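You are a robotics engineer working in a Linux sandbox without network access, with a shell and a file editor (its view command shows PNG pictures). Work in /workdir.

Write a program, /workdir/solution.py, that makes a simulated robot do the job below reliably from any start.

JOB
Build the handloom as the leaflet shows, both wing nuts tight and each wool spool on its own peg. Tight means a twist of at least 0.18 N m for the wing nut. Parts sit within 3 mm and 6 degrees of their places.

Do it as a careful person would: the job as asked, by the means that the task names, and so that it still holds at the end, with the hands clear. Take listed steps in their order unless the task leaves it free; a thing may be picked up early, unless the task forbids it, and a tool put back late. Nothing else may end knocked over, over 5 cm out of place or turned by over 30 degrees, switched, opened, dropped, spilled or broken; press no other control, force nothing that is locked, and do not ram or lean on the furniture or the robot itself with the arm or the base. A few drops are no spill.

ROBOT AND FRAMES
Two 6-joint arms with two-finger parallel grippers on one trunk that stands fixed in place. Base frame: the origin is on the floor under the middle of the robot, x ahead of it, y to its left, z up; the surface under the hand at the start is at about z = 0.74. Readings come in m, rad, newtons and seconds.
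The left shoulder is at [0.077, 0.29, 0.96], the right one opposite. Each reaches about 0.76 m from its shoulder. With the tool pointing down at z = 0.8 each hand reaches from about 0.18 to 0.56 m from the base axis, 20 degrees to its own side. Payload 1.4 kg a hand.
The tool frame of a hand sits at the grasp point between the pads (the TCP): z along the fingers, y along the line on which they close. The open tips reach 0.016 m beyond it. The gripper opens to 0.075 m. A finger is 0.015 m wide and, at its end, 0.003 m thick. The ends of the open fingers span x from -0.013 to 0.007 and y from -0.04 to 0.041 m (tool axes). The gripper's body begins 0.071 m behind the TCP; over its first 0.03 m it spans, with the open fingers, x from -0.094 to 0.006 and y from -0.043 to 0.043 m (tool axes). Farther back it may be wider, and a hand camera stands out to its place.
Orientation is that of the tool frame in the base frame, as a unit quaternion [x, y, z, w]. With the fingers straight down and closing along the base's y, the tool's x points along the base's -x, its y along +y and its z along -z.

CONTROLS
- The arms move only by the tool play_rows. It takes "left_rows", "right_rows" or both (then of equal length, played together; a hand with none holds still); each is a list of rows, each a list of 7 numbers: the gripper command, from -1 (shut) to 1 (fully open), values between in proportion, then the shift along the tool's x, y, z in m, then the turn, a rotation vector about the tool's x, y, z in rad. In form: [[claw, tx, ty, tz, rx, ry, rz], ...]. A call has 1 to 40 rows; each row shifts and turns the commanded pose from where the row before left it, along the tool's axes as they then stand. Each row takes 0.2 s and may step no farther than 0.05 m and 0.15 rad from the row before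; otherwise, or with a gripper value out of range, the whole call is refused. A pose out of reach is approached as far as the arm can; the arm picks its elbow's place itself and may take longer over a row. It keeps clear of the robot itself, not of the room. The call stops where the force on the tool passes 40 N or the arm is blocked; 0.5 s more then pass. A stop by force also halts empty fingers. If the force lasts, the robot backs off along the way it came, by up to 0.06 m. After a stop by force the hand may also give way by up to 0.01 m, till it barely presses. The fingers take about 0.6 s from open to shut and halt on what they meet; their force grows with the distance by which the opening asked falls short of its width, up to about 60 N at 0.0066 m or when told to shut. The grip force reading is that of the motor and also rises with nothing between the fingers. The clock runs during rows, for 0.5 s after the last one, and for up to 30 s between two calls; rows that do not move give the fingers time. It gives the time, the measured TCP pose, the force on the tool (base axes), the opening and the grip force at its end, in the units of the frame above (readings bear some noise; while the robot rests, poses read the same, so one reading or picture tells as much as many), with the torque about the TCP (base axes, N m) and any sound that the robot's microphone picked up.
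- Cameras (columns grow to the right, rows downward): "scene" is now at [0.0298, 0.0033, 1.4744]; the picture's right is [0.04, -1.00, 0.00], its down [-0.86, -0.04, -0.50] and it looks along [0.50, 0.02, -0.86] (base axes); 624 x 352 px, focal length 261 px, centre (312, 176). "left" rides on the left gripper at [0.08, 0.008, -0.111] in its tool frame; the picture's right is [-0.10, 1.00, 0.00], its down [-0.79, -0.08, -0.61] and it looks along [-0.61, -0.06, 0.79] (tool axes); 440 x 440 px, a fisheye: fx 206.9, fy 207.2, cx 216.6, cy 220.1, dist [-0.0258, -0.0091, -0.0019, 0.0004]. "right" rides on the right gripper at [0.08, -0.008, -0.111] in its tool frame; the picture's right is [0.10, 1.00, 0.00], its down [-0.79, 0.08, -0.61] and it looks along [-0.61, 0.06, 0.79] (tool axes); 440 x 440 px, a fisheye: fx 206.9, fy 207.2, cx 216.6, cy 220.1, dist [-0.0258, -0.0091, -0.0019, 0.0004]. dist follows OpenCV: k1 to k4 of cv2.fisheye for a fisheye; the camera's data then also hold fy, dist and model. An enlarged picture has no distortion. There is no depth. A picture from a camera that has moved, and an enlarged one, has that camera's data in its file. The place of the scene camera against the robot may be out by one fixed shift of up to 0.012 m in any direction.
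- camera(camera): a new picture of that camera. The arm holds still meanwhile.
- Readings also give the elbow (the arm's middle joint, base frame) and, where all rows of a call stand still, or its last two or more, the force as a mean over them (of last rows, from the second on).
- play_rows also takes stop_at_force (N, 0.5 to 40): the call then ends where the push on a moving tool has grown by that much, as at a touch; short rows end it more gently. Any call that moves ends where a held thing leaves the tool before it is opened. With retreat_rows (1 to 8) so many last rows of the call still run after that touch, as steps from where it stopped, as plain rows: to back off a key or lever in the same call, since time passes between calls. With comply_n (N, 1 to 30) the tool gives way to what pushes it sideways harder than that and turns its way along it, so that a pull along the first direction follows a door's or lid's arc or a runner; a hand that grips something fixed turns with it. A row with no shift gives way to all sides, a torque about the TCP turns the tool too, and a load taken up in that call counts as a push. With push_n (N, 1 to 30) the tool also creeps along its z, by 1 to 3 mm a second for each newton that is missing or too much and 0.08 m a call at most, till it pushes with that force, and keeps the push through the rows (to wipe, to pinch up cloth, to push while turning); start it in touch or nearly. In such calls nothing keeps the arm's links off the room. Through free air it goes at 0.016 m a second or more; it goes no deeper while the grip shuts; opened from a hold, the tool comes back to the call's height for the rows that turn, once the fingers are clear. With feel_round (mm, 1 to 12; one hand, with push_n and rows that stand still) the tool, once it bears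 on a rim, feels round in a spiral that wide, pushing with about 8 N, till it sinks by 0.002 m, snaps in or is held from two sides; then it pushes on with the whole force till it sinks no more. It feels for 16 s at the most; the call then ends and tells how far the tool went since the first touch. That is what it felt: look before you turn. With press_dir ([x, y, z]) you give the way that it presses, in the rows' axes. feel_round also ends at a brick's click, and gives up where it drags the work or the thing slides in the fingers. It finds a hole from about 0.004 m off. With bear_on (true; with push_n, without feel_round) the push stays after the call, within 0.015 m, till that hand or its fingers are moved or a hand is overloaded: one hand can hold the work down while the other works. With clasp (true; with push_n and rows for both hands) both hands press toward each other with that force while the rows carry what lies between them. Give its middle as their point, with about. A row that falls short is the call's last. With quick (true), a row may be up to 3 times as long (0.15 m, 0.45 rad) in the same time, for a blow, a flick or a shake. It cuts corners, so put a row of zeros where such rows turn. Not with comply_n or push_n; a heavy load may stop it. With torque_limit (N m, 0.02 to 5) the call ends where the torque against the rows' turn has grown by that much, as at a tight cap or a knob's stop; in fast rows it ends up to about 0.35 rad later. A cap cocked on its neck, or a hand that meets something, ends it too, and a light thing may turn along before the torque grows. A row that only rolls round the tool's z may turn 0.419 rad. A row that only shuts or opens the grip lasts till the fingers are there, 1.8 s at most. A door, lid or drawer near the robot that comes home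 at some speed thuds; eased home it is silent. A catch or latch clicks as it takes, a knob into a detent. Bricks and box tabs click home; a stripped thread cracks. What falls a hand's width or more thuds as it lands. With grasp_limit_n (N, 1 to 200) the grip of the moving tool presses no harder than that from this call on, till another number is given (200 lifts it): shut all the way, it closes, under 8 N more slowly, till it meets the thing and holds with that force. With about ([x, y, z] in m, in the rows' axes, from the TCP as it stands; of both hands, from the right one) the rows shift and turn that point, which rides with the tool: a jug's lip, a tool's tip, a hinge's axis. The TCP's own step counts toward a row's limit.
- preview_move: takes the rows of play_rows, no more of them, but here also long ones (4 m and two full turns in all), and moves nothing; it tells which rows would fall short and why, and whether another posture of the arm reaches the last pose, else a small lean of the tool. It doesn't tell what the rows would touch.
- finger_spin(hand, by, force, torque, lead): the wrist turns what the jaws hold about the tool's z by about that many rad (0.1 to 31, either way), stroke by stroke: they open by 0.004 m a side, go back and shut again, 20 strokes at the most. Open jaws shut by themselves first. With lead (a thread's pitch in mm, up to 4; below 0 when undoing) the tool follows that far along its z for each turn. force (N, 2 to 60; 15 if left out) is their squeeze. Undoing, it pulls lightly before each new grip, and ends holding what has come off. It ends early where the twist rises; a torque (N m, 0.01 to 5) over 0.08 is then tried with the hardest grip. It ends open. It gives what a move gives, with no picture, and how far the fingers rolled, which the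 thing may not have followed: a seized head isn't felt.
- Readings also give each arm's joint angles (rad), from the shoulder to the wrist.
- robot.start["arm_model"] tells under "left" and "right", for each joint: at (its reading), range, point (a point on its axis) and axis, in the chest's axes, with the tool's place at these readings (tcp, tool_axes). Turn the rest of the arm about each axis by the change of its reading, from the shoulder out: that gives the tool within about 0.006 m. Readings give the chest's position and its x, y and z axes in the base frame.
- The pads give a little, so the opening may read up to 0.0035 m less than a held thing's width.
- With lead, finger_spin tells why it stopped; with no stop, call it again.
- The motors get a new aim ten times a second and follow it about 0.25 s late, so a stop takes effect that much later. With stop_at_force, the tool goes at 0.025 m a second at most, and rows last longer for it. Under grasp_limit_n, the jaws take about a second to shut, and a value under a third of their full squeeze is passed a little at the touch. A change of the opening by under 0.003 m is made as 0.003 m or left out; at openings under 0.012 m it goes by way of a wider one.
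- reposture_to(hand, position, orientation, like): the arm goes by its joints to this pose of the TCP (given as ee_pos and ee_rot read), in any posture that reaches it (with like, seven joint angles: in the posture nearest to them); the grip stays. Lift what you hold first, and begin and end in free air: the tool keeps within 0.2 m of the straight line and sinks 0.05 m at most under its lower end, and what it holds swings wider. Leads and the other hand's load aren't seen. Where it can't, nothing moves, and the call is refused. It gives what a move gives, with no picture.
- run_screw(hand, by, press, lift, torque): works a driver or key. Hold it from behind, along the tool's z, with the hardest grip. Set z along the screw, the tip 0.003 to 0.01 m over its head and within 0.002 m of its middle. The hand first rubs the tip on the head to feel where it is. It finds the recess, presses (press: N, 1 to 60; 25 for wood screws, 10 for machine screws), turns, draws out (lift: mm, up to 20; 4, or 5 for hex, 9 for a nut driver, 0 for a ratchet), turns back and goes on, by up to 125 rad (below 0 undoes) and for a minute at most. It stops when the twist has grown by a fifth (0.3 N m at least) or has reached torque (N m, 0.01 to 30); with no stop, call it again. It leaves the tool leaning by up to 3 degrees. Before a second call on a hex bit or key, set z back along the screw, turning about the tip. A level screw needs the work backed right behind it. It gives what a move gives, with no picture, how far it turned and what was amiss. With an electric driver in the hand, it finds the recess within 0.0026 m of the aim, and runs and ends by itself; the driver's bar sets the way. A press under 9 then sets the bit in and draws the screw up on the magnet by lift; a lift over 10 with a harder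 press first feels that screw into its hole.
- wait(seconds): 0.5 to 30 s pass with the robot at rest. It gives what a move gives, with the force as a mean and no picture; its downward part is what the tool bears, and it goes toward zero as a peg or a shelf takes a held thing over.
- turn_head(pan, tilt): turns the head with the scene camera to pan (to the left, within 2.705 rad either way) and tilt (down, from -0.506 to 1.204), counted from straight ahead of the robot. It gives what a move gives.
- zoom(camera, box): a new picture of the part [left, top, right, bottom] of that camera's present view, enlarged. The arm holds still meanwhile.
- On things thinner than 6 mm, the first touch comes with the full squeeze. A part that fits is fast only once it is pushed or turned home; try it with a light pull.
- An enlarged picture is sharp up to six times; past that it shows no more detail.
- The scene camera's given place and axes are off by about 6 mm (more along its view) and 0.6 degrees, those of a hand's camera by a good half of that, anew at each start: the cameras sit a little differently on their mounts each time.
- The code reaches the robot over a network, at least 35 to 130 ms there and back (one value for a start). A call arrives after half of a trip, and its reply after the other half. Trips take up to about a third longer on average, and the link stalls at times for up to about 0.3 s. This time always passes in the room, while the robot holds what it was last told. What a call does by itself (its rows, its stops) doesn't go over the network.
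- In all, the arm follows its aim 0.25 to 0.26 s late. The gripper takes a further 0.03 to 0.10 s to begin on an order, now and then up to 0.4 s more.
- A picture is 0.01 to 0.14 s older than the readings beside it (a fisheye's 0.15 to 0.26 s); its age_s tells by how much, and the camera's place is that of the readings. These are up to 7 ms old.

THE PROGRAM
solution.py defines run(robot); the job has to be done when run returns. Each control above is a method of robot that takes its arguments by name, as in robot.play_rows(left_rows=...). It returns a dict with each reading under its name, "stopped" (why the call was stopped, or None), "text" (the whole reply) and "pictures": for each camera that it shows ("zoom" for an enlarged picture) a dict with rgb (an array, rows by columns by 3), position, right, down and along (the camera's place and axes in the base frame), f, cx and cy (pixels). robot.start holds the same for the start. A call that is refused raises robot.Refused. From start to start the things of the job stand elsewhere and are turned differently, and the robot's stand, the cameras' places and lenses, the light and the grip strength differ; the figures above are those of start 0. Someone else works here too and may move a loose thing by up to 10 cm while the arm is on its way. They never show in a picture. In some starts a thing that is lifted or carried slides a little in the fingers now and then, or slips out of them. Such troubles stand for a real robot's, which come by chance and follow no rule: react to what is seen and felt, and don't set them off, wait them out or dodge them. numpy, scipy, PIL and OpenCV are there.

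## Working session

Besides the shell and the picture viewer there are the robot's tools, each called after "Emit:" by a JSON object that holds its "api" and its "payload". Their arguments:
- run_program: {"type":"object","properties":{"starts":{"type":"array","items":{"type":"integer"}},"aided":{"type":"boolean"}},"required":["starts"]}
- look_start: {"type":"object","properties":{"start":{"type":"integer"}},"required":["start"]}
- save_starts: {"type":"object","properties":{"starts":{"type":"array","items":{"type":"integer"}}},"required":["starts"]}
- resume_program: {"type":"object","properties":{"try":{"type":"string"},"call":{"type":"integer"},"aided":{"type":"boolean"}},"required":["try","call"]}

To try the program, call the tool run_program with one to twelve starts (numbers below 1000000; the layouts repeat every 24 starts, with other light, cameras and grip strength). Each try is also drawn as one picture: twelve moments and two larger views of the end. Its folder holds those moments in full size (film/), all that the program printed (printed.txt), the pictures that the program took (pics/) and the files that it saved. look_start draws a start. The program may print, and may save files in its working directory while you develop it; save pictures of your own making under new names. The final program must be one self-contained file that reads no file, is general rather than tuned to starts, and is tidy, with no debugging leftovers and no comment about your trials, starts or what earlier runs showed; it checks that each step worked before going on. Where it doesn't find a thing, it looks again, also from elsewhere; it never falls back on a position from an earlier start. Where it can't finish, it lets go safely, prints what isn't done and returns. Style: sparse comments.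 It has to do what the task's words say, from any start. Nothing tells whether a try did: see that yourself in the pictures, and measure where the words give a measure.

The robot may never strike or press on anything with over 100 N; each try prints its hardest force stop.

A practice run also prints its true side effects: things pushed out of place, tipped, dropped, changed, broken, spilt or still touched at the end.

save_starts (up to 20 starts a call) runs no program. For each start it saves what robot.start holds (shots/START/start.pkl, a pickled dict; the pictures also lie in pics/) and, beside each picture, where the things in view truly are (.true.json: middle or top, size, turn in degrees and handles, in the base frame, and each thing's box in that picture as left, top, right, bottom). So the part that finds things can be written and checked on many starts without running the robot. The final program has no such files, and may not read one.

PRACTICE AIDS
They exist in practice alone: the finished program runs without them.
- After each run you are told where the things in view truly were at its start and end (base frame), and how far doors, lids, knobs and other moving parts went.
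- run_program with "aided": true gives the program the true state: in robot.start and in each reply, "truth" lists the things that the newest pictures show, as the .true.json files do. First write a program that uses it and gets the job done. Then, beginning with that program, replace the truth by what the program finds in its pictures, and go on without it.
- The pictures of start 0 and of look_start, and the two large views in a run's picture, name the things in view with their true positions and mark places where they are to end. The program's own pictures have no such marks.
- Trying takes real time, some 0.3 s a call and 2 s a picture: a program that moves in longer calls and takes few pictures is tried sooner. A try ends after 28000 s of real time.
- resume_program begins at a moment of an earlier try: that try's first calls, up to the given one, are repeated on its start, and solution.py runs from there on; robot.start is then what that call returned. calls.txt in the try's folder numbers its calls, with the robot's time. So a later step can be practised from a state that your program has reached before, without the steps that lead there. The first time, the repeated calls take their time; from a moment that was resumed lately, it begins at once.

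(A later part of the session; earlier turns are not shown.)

```bash
cd /workdir && cat src/e_plan.py src/f_parts.py src/g_survey.py
```

```text
# ---------------------------------------------------------------- clearance, paths and grasps

DOWN = pose(R=np.diag([-1.0, 1.0, -1.0]))
BACK_OFF = 0.055


def clearances(pieces, obstacles, cap):
    """Distances, up to cap, by posture, piece and obstacle."""
    out = np.full((len(pieces[0][1]), len(pieces), len(obstacles)), cap)
    backs = inv(np.array([node.T for node in obstacles]))
    middles, halves = (np.array([getattr(node.shape, key) for node in obstacles]) for key in ("middle", "half"))
    for i, (shape, T, margin) in enumerate(pieces):
        rel = backs[:, None] @ T
        at = rel[..., :3, :3] @ shape.middle + rel[..., :3, 3] - middles[:, None]
        near = (abs(at) - abs(rel[..., :3, :3]) @ shape.half - halves[:, None]).max(-1) < cap + margin
        for j in np.flatnonzero(near.any(1)):
            for rows in np.array_split(np.flatnonzero(near[j]), near[j].sum() // 60 + 1):
                P = shape.skin @ rel[j, rows, :3, :3].swapaxes(1, 2) + rel[j, rows, None, :3, 3]
                close = (abs(P - middles[j]) < halves[j] + cap + margin).all(-1)
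                d = np.full(close.shape, cap + margin)
                d[close] = obstacles[j].shape.distance(P[close])
                out[rows, i, j] = np.minimum(d.min(1) - margin, cap)
    return out


def clearance(arm, Q, obstacles, cap=0.025):
    pieces = arm.pieces(Q, arm.gap)
    if arm.held:
        pieces.append((arm.held.shape, arm.tool_at(Q) @ arm.held.local, 0.0))
    return clearances(pieces, obstacles, cap).min((1, 2))


def route(arm, goal, obstacles):
    """Postures from the arm's to goal with free straight ways between them."""
    ends = np.array([arm.q, goal])
    tools = arm.tool_at(ends)
    spare = np.minimum(clearance(arm, ends, obstacles), 0.025)

    def free(Q):
        away = np.linalg.norm(arm.tool_at(Q)[:, None, :3, 3] - tools[:, :3, 3], axis=2)
        need = np.minimum(0.02, (spare - 0.3 * abs(spare) - MM + 0.12 * away).min(1))
        return clearance(arm, Q, obstacles) > need

    rng = np.random.default_rng(0)
    for count in (0, 40, 120, 300):
        share = rng.uniform(-0.3, 1.3, (4 * count, 1)).clip(0, 1)
        T = arm.tool_at(ends[0] + share * (ends[1] - ends[0]) + rng.normal(0, count / 1500, (4 * count, 6)))
        shift = rng.normal(0, 0.02 + count / 4000, (4 * count, 3)) + rng.uniform(0, 1, (4 * count, 1)) * [-0.04, 0, 0.16]
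        Q, room = arm.solve(pose(shift) @ T) if count else (ends[:0], np.zeros(0))
        Q = Q[room > 0][:count]
        Q = np.vstack([ends, Q[free(Q)] if len(Q) else Q])
        length = np.linalg.norm((Q[:, None] - Q) * [1, 1, 1, 0.6, 0.5, 0.3], axis=2) + 0.08
        checked = set()
        for _ in range(120):
            cost, before = dijkstra(length, indices=1, return_predecessors=True)
            if not np.isfinite(cost[0]):
                break
            path = [0]
            while path[-1] != 1:
                path.append(before[path[-1]])
            for a, b in zip(path, path[1:]):
                if (a, b) not in checked and not free(np.linspace(Q[a], Q[b], int(length[a, b] / 0.025) + 2)[1:-1]).all():
                    length[a, b] = length[b, a] = np.inf
                    break
                checked.add((a, b))
            else:
                return Q[path]
    raise Setback("no free way for the %s arm" % arm.side)


def backed(T, way, distance):
    """Tool poses drawn back along the fingers (way 0), upward (1) or between the two."""
    d = way * EZ - (1 - way) * T[..., :3, 2]
    return pose(d / np.linalg.norm(d, axis=-1, keepdims=True) * distance) @ T


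class Grasps:
    """Tool poses in a part's frame, with the width between the pads and a cost."""

    def __init__(self, shape, T, width, cost):
        self.shape, self.T, self.width, self.cost = shape, T, width, cost

    def only(self, rows):
        return Grasps(self.shape, self.T[rows], self.width[rows], self.cost[rows])


def rate(arm, grasps, places, height, obstacles, spare=0.012):
    """Costs, by place and grasp, of taking or leaving a part that goes straight up or down by height; and the ways in."""
    tools = (places[:, None] @ grasps.T).reshape(-1, 4, 4)
    widths = np.tile(grasps.width, len(places))

    def toll(alive, T, gaps):
        cost = np.full(len(tools), np.inf)
        rows = np.flatnonzero(alive)
        if len(rows):
            Q, room = arm.solve(T[rows].reshape(-1, 4, 4), 2)
            room = room.reshape(len(rows), -1).min(1)
            Q, rows, room = Q.reshape(len(rows), -1, 6)[room > 0], rows[room > 0], room[room > 0]
        if len(rows):
            d = clearances(arm.pieces(Q.reshape(-1, 6), np.repeat(gaps[rows], Q.shape[1])), obstacles, 0.012)
            d = d.reshape(len(rows), Q.shape[1], -1).min(1)
            crowd = ((1 - d / 0.012) ** 4).sum(1)
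            cost[rows] = np.where(d.min(1) > 1.2 * MM, 2 * np.maximum(1 - room / 0.3, 0) ** 2 + 2 * crowd, np.inf)
        return cost

    def backing(T, way):
        return np.stack([backed(T, way, BACK_OFF * k) for k in (0, 0.3, 0.65, 1)], 1)

    def fouls(way):
        """Whether the open hand meets the part itself."""
        T, gaps = backing(grasps.T, way).reshape(-1, 4, 4), np.repeat(grasps.width + spare, 4)
        d = clearances(arm.hand_pieces(T, gaps), [Node("part", np.eye(4), grasps.shape)], 0.002)
        return np.tile(d.reshape(len(grasps.T), -1).min(1) < 1.2 * MM, len(places))

    rises = np.linspace(0, height, int(height / 0.02) + 2)
    alive = (tools[:, 2, 2] < -0.2) & (arm.joints(tools)[1] > -0.15) & (arm.joints(raised(tools, height))[1] > -0.15)
    alive = np.isfinite(toll(alive, tools[:, None], widths + spare))
    shut = toll(alive, raised(tools[:, None], rises), widths)
    ways = np.array([toll(np.isfinite(shut) & ~fouls(way), backing(tools, way), widths + spare) + 0.1 * way for way in (0, 1)])
    return ((shut + ways.min(0)) / 2).reshape(len(places), -1), ways.argmin(0).reshape(len(places), -1)


# ---------------------------------------------------------------- how the parts lie, how they are held and where they go

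LEANS = np.arange(-20, 66, 7.5)
WOOL = {"red": (0.62, 0.19, 0.19), "blue": (0.15, 0.25, 0.60), "cream": (0.34, 0.33, 0.33), "orange": (0.60, 0.30, 0.10)}


def low(z, lean):
    return z + 2.4 * abs(np.sin(2 * lean * DEG))


class Kind:
    """A sort of part: its grasps, its order of symmetry about z and the number of headings that a search tries."""

    def __init__(self, name, count, order, headings, *grasps):
        self.name, self.count, self.order, self.headings = name, count, order, headings
        self.shape = SHAPES[name]
        rows = [(pose(np.array(point) * MM, yaw=yaw * DEG) @ turned(EY, -lean * DEG) @ DOWN @ pose(-PAD), width * MM, cost)
                for family in grasps for point, yaw, lean, width, cost in family]
        self.grasps = Grasps(self.shape, *(np.array(column) for column in zip(*rows)))
        self.same = yaws(order)
        if name == "rod":
            self.same = (turned(EY, span(45, 15) * DEG)[:, None] @ self.same).reshape(-1, 4, 4)

    def stances(self, R=np.eye(3)):
        """Poses that stand the part on z = 0, turned by R and then to each heading, with its middle over the origin."""
        T = pose(-np.r_[(R @ self.shape.middle)[:2], (self.shape.corners @ R[2]).min()], R)
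        return turned(EZ, np.arange(self.headings) * 2 * np.pi / self.headings / min(self.order, 2)) @ T


KINDS = {kind.name: kind for kind in (
    Kind("post", 2, 4, 12, [((0, 0, 150), 0, a, 15.7, abs(a - 25) / 100) for a in np.arange(-20, 81, 10)]),
    Kind("lower beam", 1, 2, 60, [((0, y, low(9, a)), 90, a, 34, (y / 90) ** 2) for y in range(-105, 106, 15) for a in LEANS]),
    Kind("top beam", 1, 2, 60, [((0, y, low(6, a)), 90, a, 34, (y / 90) ** 2) for y in range(-75, 76, 25) for a in LEANS]),
    Kind("rod", 1, 2, 60, [((0, y, low(-1, a)), 90, a, 14, (y / 70) ** 2) for y in range(-60, 61, 20) for a in LEANS]),
    Kind("spool", 4, 24, 1, [((0, 0, z), 0, a, 37, abs(z - 30) / 40) for z in (28, 36) for a in LEANS]),
    Kind("bracket", 2, 1, 24, [((0, 0, low(8, a)), yaw, a, 32, 0) for yaw in (0, 180) for a in LEANS],
         [((-46.5, 0, low(10, a)), yaw, a, 16, 1) for yaw in (0, 180) for a in LEANS]),
    Kind("nut", 2, 2, 10, [((0, 0, low(7.8, a)), 0, a, 17, 0) for a in LEANS], [((0, 0, 13.5), 90, a, 41, 1) for a in LEANS]))}


class Part(Node):
    def __init__(self, kind, T):
        super().__init__(kind.name, T, kind.shape)
        self.kind, self.slot = kind, None

    def corners(self):
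        return apply(self.T, self.shape.corners)


class Slot:
    """A part's place on the base, the heights above it at which it threads on, and the points that must line up."""

    def __init__(self, name, kind, place, gates, keys=((0, 0, 0),)):
        self.name, self.kind, self.place = name, KINDS[kind], np.array(place) * MM
        self.gates, self.keys = np.array(gates) * MM, np.array(keys) * MM
        self.part = None

    def suits(self, part):
        return part.kind is self.kind and part.slot is None and part.name in (self.kind.name, self.name)


def leaflet_steps():
    sides = (("right", -100), ("left", 100))
    ends = ((0, -100, 0), (0, 100, 0))
    corners = ((-8, -8, 0), (8, 8, 0))
    return ([Slot(side + " post", "post", (40, y, 6.5), [(19.5, 0.9)], corners) for side, y in sides[::-1]]
            + [Slot("lower beam", "lower beam", (40, 0, 41.3), [(163, 2.5), (134, 2), (70, 1.1)], ends)]
            + [Slot(side + " bracket", "bracket", (40, y, 111), [(93.5, 2), (64, 0.9)], corners) for side, y in sides]
            + [Slot("heddle rod", "rod", (4.7, 0, 125.4), [(13, 1.1)], ends)]
            + [Slot("top beam", "top beam", (40, 0, 175.6), [(29, 1.1)], ends)]
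            + [Slot(side + " wing nut", "nut", (40, y, 200), [(4.5, 0.7)]) for side, y in sides[::-1]]
            + [Slot(colour + " spool", "spool", (-46.1, y, 25.7), [(30, 1.1)]) for colour, y in zip(WOOL, PEGS[::-1])])


# ---------------------------------------------------------------- finding things

ON_TABLE = spread(2, 0.3, 0.4, 3)
LEVELS = TABLE + np.array([0, 6, 13.7, 31.7]) * MM


def patch(middle, x, y, step):
    return middle + grid(span(x, step), span(y, step), [0])


def refine(view, node, known):
    """Fit one thing to a view; gives how sure the match is."""
    family = [node] + [n for n in known if node in n.chain()[1:]]
    fit([view], family, {node: spread(4, 0.01, 0.01, 6)}, known, (5, 4, 2, 1.5))
    return agreement(family)


def search(view, node, stances, spots, known, slack=2):
    """Try a thing in each stance at each spot; gives the likeliest poses, best first."""
    rest = copy.copy(view)
    rest.maps = {slack: view.edge_map(slack) * (1 - cv2.dilate(silhouette(view, known), np.ones((3, 3))))}
    cells = np.unique(np.floor(spots[:, :2] / 0.16), axis=0, return_inverse=True)[1].ravel()
    found = []
    for group in (spots[cells == k] for k in np.unique(cells)):
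        for stance in stances:
            node.T = pose(group.mean(0)) @ stance
            score = sweep(rest, [node], node, np.c_[group - group.mean(0), 0 * group], slack=slack, most=110)
            found.append((score.max(), pose(group[score.argmax()]) @ stance))
    return sorted(found, key=lambda f: -f[0])[:6]


class Scene:
    """What stands on the table."""

    def __init__(self):
        self.tray, self.base, self.leaflet = (Node(name, np.eye(4), SHAPES[name]) for name in ("tray", "base", "leaflet"))
        self.rim, self.floor = (Node(name, np.eye(4), SHAPES[name], self.tray) for name in ("rim", "floor"))
        self.marks = [self.tray, self.rim, self.base]
        self.parts, self.slots = [], leaflet_steps()
        self.white = np.ones(3)

    def loose(self):
        return [part for part in self.parts if part.parent is None]

    def goal(self, slot):
        return self.base.T @ pose(slot.place)

    def locate(self, view, node, spots, turn, step, known):
        """Keep a large thing where it still matches, else search for it."""
        was = node.T
        if node.p.any() and refine(view, node, known + self.marks + self.parts) > 0.6:
            return
        best = []
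        for _, node.T in search(view, node, turned(EZ, span(turn, step) * DEG), spots, known, 4):
            best.append((refine(view, node, known + self.marks + self.parts), node.T))
        sure, node.T = max(best, key=lambda b: b[0])
        if sure < 0.45:
            node.T = was
            raise Setback("the %s is not to be seen" % node.name)

    def settle(self, view, part):
        """Slide a part along the line of sight onto the lowest surface where it has room."""
        middle = apply(part.T, part.shape.middle)
        T, bottom, sight = part.T, part.corners()[:, 2].min(), middle - view.eye.p
        others = [n for n in self.marks + self.parts + [self.floor] if n is not part and n.parent is not self.base or n.parent is self.base]
        for level in LEVELS:
            part.T = pose(sight * (level - bottom) / sight[2]) @ T
            if clearances([(part.shape, part.T[None], 0)], others, 0.0).min() > -2.7 * MM:
                return True
        return False

    def likely_spots(self, view, kind, stance, known):
        """Places on the table where the picture holds edges that nothing known accounts for."""
        edges = (view.edge_map(2).max(0) > 0.5) & (cv2.dilate(silhouette(view, known), np.ones((9, 9))) == 0)
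        density = cv2.blur(edges.astype(np.float32), (31, 31))
        spots = apply(self.tray.T, patch([0.1, 0, FLOOR - TABLE], 0.32, 0.6, 0.003))
        uv = view.project(spots + apply(stance, kind.shape.middle))
        return spots[view.inside(uv) & (view.sample(uv, density)[:, 0] > 0.2)]

    def find(self, view, kind, hands):
        """Look for one more part of a kind."""
        part, known = Part(kind, np.eye(4)), hands + self.marks + self.parts + [self.leaflet]
        stances = kind.stances()
        if kind.name == "post":
            tries = [(1, self.tray.T @ pose((x, -0.2, 0.007))) for x in (0.049, 0.121)]
        else:
            tries = search(view, part, stances, self.likely_spots(view, kind, stances[0], known), known)
        best = [(0, None)]
        for score, part.T in tries:
            if kind.name == "post" and any(norm(part.p - p.p) < 0.02 for p in self.parts):
                continue
            refine(view, part, known)
            if kind.name == "post" or self.settle(view, part):
                sure = refine(view, part, known)
                self.note("   try", kind.name, part.p, "%.2f %.2f %d" % (score, sure, part.points))
                best.append(((sure + score) / 2, part.T))
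        sure, T = max(best, key=lambda b: b[0])
        if sure > 0.55:
            part.T, part.sure = T, sure
            self.parts.append(part)
        return sure > 0.55

    def colour(self, view, spool):
        P = spool.shape.skin[abs(spool.shape.skin[:, 2] - 0.025) < 0.012]
        eye = apply(inv(spool.T), view.eye.p)
        P = apply(spool.T, P[P[:, :2] @ eye[:2] > 0.011 * norm(eye[:2])])
        rgb = np.median(view.sample(view.project(P)), axis=0) / self.white
        return rgb / rgb.sum()
```

```bash
cd /workdir && cat old/src_v2/f_cell.py old/src_v2/g_parts.py old/src_v2/h_job.py
```

```text
# ---------------------------------------------------------------- the workplace, as the hands see it

class Part(Node):
    def __init__(self, name, kind, T):
        super().__init__(name, T, SHAPES[kind])
        self.kind, self.slot = kind, None

    def corners(self):
        return apply(self.T, self.shape.corners)


class Cell:
    def __init__(self, robot):
        self.robot = robot
        self.arms = [Arm(robot, side) for side in ("left", "right")]
        self.solid = [Node("stand", np.eye(4), STAND), Node("table", np.eye(4), TABLETOP)]
        self.marks, self.parts = [], []

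    def obstacles(self, arm, *but):
        other = self.arms[arm is self.arms[0]]
        return [n for n in self.solid + self.marks + self.parts + other.body if n is not arm.held and n not in but]

    def blockers(self, own=None):
        return self.marks + self.parts + [n for arm in self.arms for n in (arm.body[:5] if arm is own else arm.body)]

    def calibrate(self, arm):
        """Find how the camera sits on the hand, from its view of the fingers."""
        basis = np.diag(spread(2.5, 2.5, 0.4, 0.4))
        for gap in (0.06, 0.016):
            arm.jaws(gap, rows=5)
            tips = np.vstack([apply(n.T, n.shape.corners[:16]) for n in arm.tips])
            views = arm.pictures(tips)
            if gap > 0.05:
                steps = grid(span(7, 0.7), span(7, 0.7), span(9, 3), [0], [0], [0]) @ freedom(arm.eye.T, arm.eye, 1).T
                arm.eye.T = moved(arm.eye.T, steps[sweep(views[0], arm.tips, arm.eye, steps, arm.body[:4], 1).argmax()])
            cov = fit(views, arm.tips, {arm.eye: basis}, arm.body[:4], (4, 3, 2, 1.5))[arm.eye]
            basis = np.linalg.cholesky(4 * cov)

    def look(self, arm, foci=(), free=None):
        """Fix the hand's pose against the things in view, together with that of the free things."""
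        views = arm.pictures(*foci)
        free, blockers = dict(free or {}), self.blockers(arm)
        arm.forget()
        doubt = arm.doubt(arm.q)
        marks = [n for n in self.marks + self.parts if n.parent is not arm.tool]
        blur = norm(doubt[3:]) / DEG + norm(doubt[:3]) / 0.25 / DEG
        if blur > 1:
            wide = min(2 * blur, 9)
            steps = grid([0], [0], [0], span(wide, 0.4), span(wide, 0.4), span(0.7 * wide, 1.5)) @ freedom(arm.eye.T, arm.eye, 1).T
            best = steps[sweep(views[0], marks, arm.tool, steps, blockers, 2, arm.eye.p).argmax()]
            arm.tool.T = turned(best[3:], 1, arm.eye.p) @ arm.tool.T
        free[arm.tool] = doubt
        nodes = self.marks + self.parts
        trust = {n: 0.5 * MM for n in nodes if n not in free and n is not self.base}
        fit(views[:1], marks, {n: free[n] for n in free if n is not arm.held}, blockers, (5, 3), trust)
        if arm.held:
            free[arm.held] = self.regrip(arm, views, blockers)
        cov = fit(views, nodes, free, blockers, (4, 3, 2, 1.5), trust)
        if agreement(marks) < 0.4:
            arm.update(arm.q)
            raise Setback("the %s camera does not show what it should" % arm.side)
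        arm.learn(arm.q, arm.tool.T, cov[arm.tool])
        arm.update(arm.q)
        return views

    def regrip(self, arm, views, blockers):
        """Find how the held part has slid or swung between the pads; gives its remaining freedom."""
        part, pads = arm.held, arm.tool.T @ pose(PAD)
        arm.flatten()
        lever = np.linalg.norm(part.corners() - pads[:3, 3], axis=1).max()
        tries = grid(span(3, 1), [0], span(3, 1), [0], span(7, min(0.05 / lever, 1.4)), [0])
        steps = tries @ freedom(pads, part, 1).T
        score = np.mean([sweep(v, [part], part, steps, blockers, 1 if v.dist is not None else 3) for v in views], 0)
        part.T = moved(part.T, steps[(score - 0.004 * np.linalg.norm(tries, axis=1)).argmax()])
        return freedom(pads, part, [0.8, 0.5, 0.8, 0.7, 1.5, 0.7])

    def travel(self, arm, T):
        q, room = arm.solve(T)
        if room < -0.1:
            raise Setback("out of the %s arm's reach" % arm.side)
        way = route(arm, q, self.obstacles(arm))
        arm.lag = (arm.lag + np.outer([-1, 1], FRICTION)) / 2
        arm.follow([q for a, b in zip(way, way[1:]) for q in arm.steps(a, b, 0.03)])

    def lookouts(self, arm, target, distance, *see_through):
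        """Free tool poses from which the hand's camera has a clear view of a point, and the lines of sight."""
        yaw, lean = grid(span(150, 15), np.arange(-10, 66, 15)).T * DEG
        R = pose(yaw=yaw) @ turned(EY, -lean) @ DOWN
        sight = R[:, :3, :3] @ [-0.2, 0, 0.98]
        T = pose(target - distance * sight) @ R @ pose(-arm.eye.local[:3, 3])
        Q, room = arm.solve(T)
        keep = np.flatnonzero(room > 0.05)
        if len(keep):
            keep = keep[clearance(arm, Q[keep], self.obstacles(arm)) > 0.02]
        for node in self.obstacles(arm, *see_through):
            back = inv(node.T)
            keep = keep[~node.shape.hides(apply(back, target), apply(back, target - distance * sight[keep]))]
        return T[keep], sight[keep]

    def park(self, arm):
        self.travel(arm, pose((0.12, 0.6 * arm.out, 1.0), yaw=1.2 * arm.out) @ DOWN)

    def tour(self, arm):
        """Learn the arm's errors from a few places high over the tray."""
        self.calibrate(arm)
        for x, y, z, yaw, lean in ((0.30, 0.3, 1.03, -10, 5), (0.40, 0.12, 1.06, -50, 25), (0.36, 0.30, 0.99, -70, 10)):
            self.travel(arm, pose((x, self.base.p[1] + y * arm.out, z), yaw=yaw * DEG * arm.out) @ turned(EY, -lean * DEG) @ DOWN)
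            self.look(arm)


# ---------------------------------------------------------------- how the parts are held and where they go

LEANS = np.arange(-20, 66, 7.5)


def low(z, lean):
    return z + 2.4 * abs(np.sin(2 * lean * DEG))


def yaws(n):
    return turned(EZ, np.arange(n) * 2 * np.pi / n)


GRASPS = {
    "post": Grasps([((0, 0, 150), 0, a, 15.7, abs(a - 25) / 100) for a in np.arange(-20, 81, 10)]),
    "lower beam": Grasps([((0, y, low(9, a)), yaw, a, 34, (y / 90) ** 2) for y in range(-105, 106, 15) for yaw in (90, -90) for a in LEANS]),
    "top beam": Grasps([((0, y, low(6, a)), yaw, a, 34, (y / 90) ** 2) for y in range(-75, 76, 25) for yaw in (90, -90) for a in LEANS]),
    "bracket": Grasps([((0, 0, low(8, a)), yaw, a, 32, 0) for yaw in (0, 180) for a in LEANS],
                      [((-46.5, 0, low(10, a)), yaw, a, 16, 1) for yaw in (0, 180) for a in LEANS]),
    "rod": Grasps([((0, y, low(-1, a)), 90, a, 14, (y / 70) ** 2) for y in range(-60, 61, 20) for a in LEANS]),
    "spool": Grasps([((0, 0, z), 0, a, 37, abs(z - 30) / 40) for z in (28, 36) for a in LEANS]),
    "nut": Grasps([((0, 0, low(7.6, a)), 0, a, 17, 0) for a in LEANS]),
}
SAME = {
    "post": yaws(4), "lower beam": yaws(1), "top beam": yaws(1), "bracket": yaws(1), "spool": yaws(24), "nut": yaws(2),
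    "rod": (turned(EY, span(45, 15) * DEG)[:, None] @ yaws(2)).reshape(-1, 4, 4),
}


class Slot:
    """A part's place on the base, the heights above it at which it threads on, and the points that must line up."""

    def __init__(self, name, kind, place, gates, keys=((0, 0, 0),)):
        self.name, self.kind, self.place = name, kind, np.array(place) * MM
        self.gates, self.keys = np.array(gates) * MM, np.array(keys) * MM
        self.part = None


def leaflet_steps():
    sides = (("right", -100), ("left", 100))
    ends = ((0, -100, 0), (0, 100, 0))
    corners = ((-8, -8, 0), (8, 8, 0))
    return ([Slot(side + " post", "post", (40, y, 6), [(20, 0.6)], corners) for side, y in sides[::-1]]
            + [Slot("lower beam", "lower beam", (40, 0, 40), [(164, 2), (134, 1.5), (70, 0.8)], ends)]
            + [Slot(side + " bracket", "bracket", (40, y, 110), [(94, 1.5), (64, 0.7)], corners) for side, y in sides]
            + [Slot("heddle rod", "rod", (4.7, 0, 124.5), [(13, 0.9)], ends), Slot("top beam", "top beam", (40, 0, 174), [(30, 0.8)], ends)]
            + [Slot(side + " wing nut", "nut", (40, y, 190), [(14, 0.4)]) for side, y in sides[::-1]]
            + [Slot(colour + " spool", "spool", (-46.1, y, 26), [(30, 0.9)])
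               for colour, y in (("orange", -99), ("cream", -33), ("blue", 33), ("red", 99))])


# ---------------------------------------------------------------- taking and setting parts

ON_TABLE = spread(2, 0.2, 0.3, 3)


class Job(Cell):
    def __init__(self, robot):
        super().__init__(robot)
        self.slots = leaflet_steps()

    def goal(self, slot):
        return self.base.T @ pose(slot.place)

    def options(self, arm, part, places, height):
        """For each grasp, the cost of using it at the best of the part's equivalent poses, that pose and the way in."""
        grasps = GRASPS[part.kind]
        tools = (places[:, None] @ grasps.T).reshape(-1, 4, 4)
        cost, way = rate(arm, tools, np.tile(grasps.width, len(places)), Node("ghost", places[0], part.shape), height,
                         self.obstacles(arm, part))
        cost, way = cost.reshape(len(places), -1), way.reshape(len(places), -1)
        best = cost.argmin(0), np.arange(len(grasps.T))
        return cost[best], places[best[0]], way[best]

    def choose(self, slot):
        plans = []
        for part in self.parts:
            if part.kind == slot.kind and part.slot is None and (part.kind != "spool" or part.name == slot.name):
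                for arm in self.arms:
                    put = self.options(arm, part, self.goal(slot) @ (yaws(24) if slot.kind == "nut" else SAME[slot.kind]), slot.gates[0, 0] + 0.01)
                    take = self.options(arm, part, part.T @ SAME[slot.kind], 0.04)
                    cost = put[0] + take[0] + GRASPS[slot.kind].cost
                    i = cost.argmin()
                    plans.append((cost[i], arm, part, i, take[1][i], take[2][i], put[1][i], put[2][i]))
        plan = min(plans, key=lambda p: p[0])
        if not np.isfinite(plan[0]):
            raise Setback("no way to bring the %s" % slot.name)
        return plan[1:]

    def steer(self, arm, where, back, keys, close, look):
        """Approach and look till the key points, which ride with the tool, are where they would be with it at where()."""
        for _ in range(5):
            arm.approach(where(), back)
            look()
            miss = apply(where(), keys()) - apply(arm.tool.T, keys())
            self.note("  steer", miss[np.linalg.norm(miss, axis=1).argmax()])
            if np.linalg.norm(miss * [1, 1, 0.35], axis=1).max() < close:
                break

    def take(self, arm, part, i, seat, way):
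        grasps = GRASPS[part.kind]
        part.T, grasp, width = seat, grasps.T[i], grasps.width[i]
        at = lambda distance: backed(part.T @ grasp, way, distance)
        look = lambda: self.look(arm, [apply(part.T @ grasp, [[-0.02, -0.03, 0], [0.02, 0.03, 0.02]])], {part: ON_TABLE})
        arm.jaws(width + 0.012)
        self.travel(arm, at(BACK_OFF))
        look()
        back = (at(0.014) - at(0))[:3, 3]
        self.steer(arm, lambda: at(0.022), back, lambda: [PAD], 2 * MM, look)
        self.steer(arm, lambda: at(0), back, lambda: [PAD], 1.1 * MM, look)
        arm.jaws(0, grasp_limit_n=25 if part.kind == "spool" else 200, rows=6)
        if abs(arm.gap - width + 1.5 * MM) > 3.5 * MM:
            raise Setback("the %s is not in the fingers" % part.name)
        part.ride(arm.tool)
        arm.held, arm.grasp = part, grasp
        arm.flatten()
        arm.glide(raised(arm.tool.T, 0.04), step=0.004)
        self.look(arm, [part.corners()])

    def put(self, arm, slot, seat, way):
        part = arm.held
        seat = inv(self.base.T) @ seat
        at = lambda dz: raised(self.base.T @ seat, dz) @ inv(part.local)
        keys = lambda: apply(part.local, slot.keys)

        def look():
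            spots = apply(part.T, slot.keys)
            spots = spots if np.ptp(spots, axis=0).max() > 0.1 else spots.mean(0)[None]
            self.look(arm, [p + box(-15, 15, -15, 15, -15, 20) * MM for p in spots], {self.base: spread(0.5, 0.05, 0.05, 0.3)})

        self.travel(arm, at(slot.gates[0, 0] + 0.02))
        look()
        for height, close in slot.gates:
            for attempt in range(6):
                self.steer(arm, lambda: at(height + 0.004), 0.014 * EZ, keys, close, look)
                arm.glide(at(height - 0.007), step=0.002)
                look()
                above = (apply(part.T, slot.keys) - apply(self.base.T @ seat, slot.keys))[:, 2].max()
                self.note("gate", height, above)
                if above < height - 0.003:
                    break
            else:
                raise Setback("the %s does not go on" % part.name)
        arm.glide(at(-0.003), step=0.003)
        look()
        self.note("down", (part.p - apply(self.base.T, slot.place)))
        self.release(arm, way)
        part.T = self.base.T @ seat
        part.ride(self.base)
        part.slot, slot.part = slot, part
        self.look(arm, [part.corners()], {self.base: spread(1, 0.05, 0.05, 0.5), part: spread(1, 1, 1, 2)})

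    def release(self, arm, way):
        part, arm.held = arm.held, None
        part.ride(None)
        arm.jaws(arm.gap + 0.014, rows=4)
        arm.glide(backed(arm.tool.T, way, BACK_OFF), step=0.006)

    def fill(self, slot):
        arm, part, i, seat, way, place, way_out = self.choose(slot)
        self.note("plan", arm.side, part.name, apply(GRASPS[part.kind].T[i], PAD), GRASPS[part.kind].T[i][:3, 2], way, way_out)
        self.take(arm, part, i, seat, way)
        self.put(arm, slot, place, way_out)
        self.park(arm)
```

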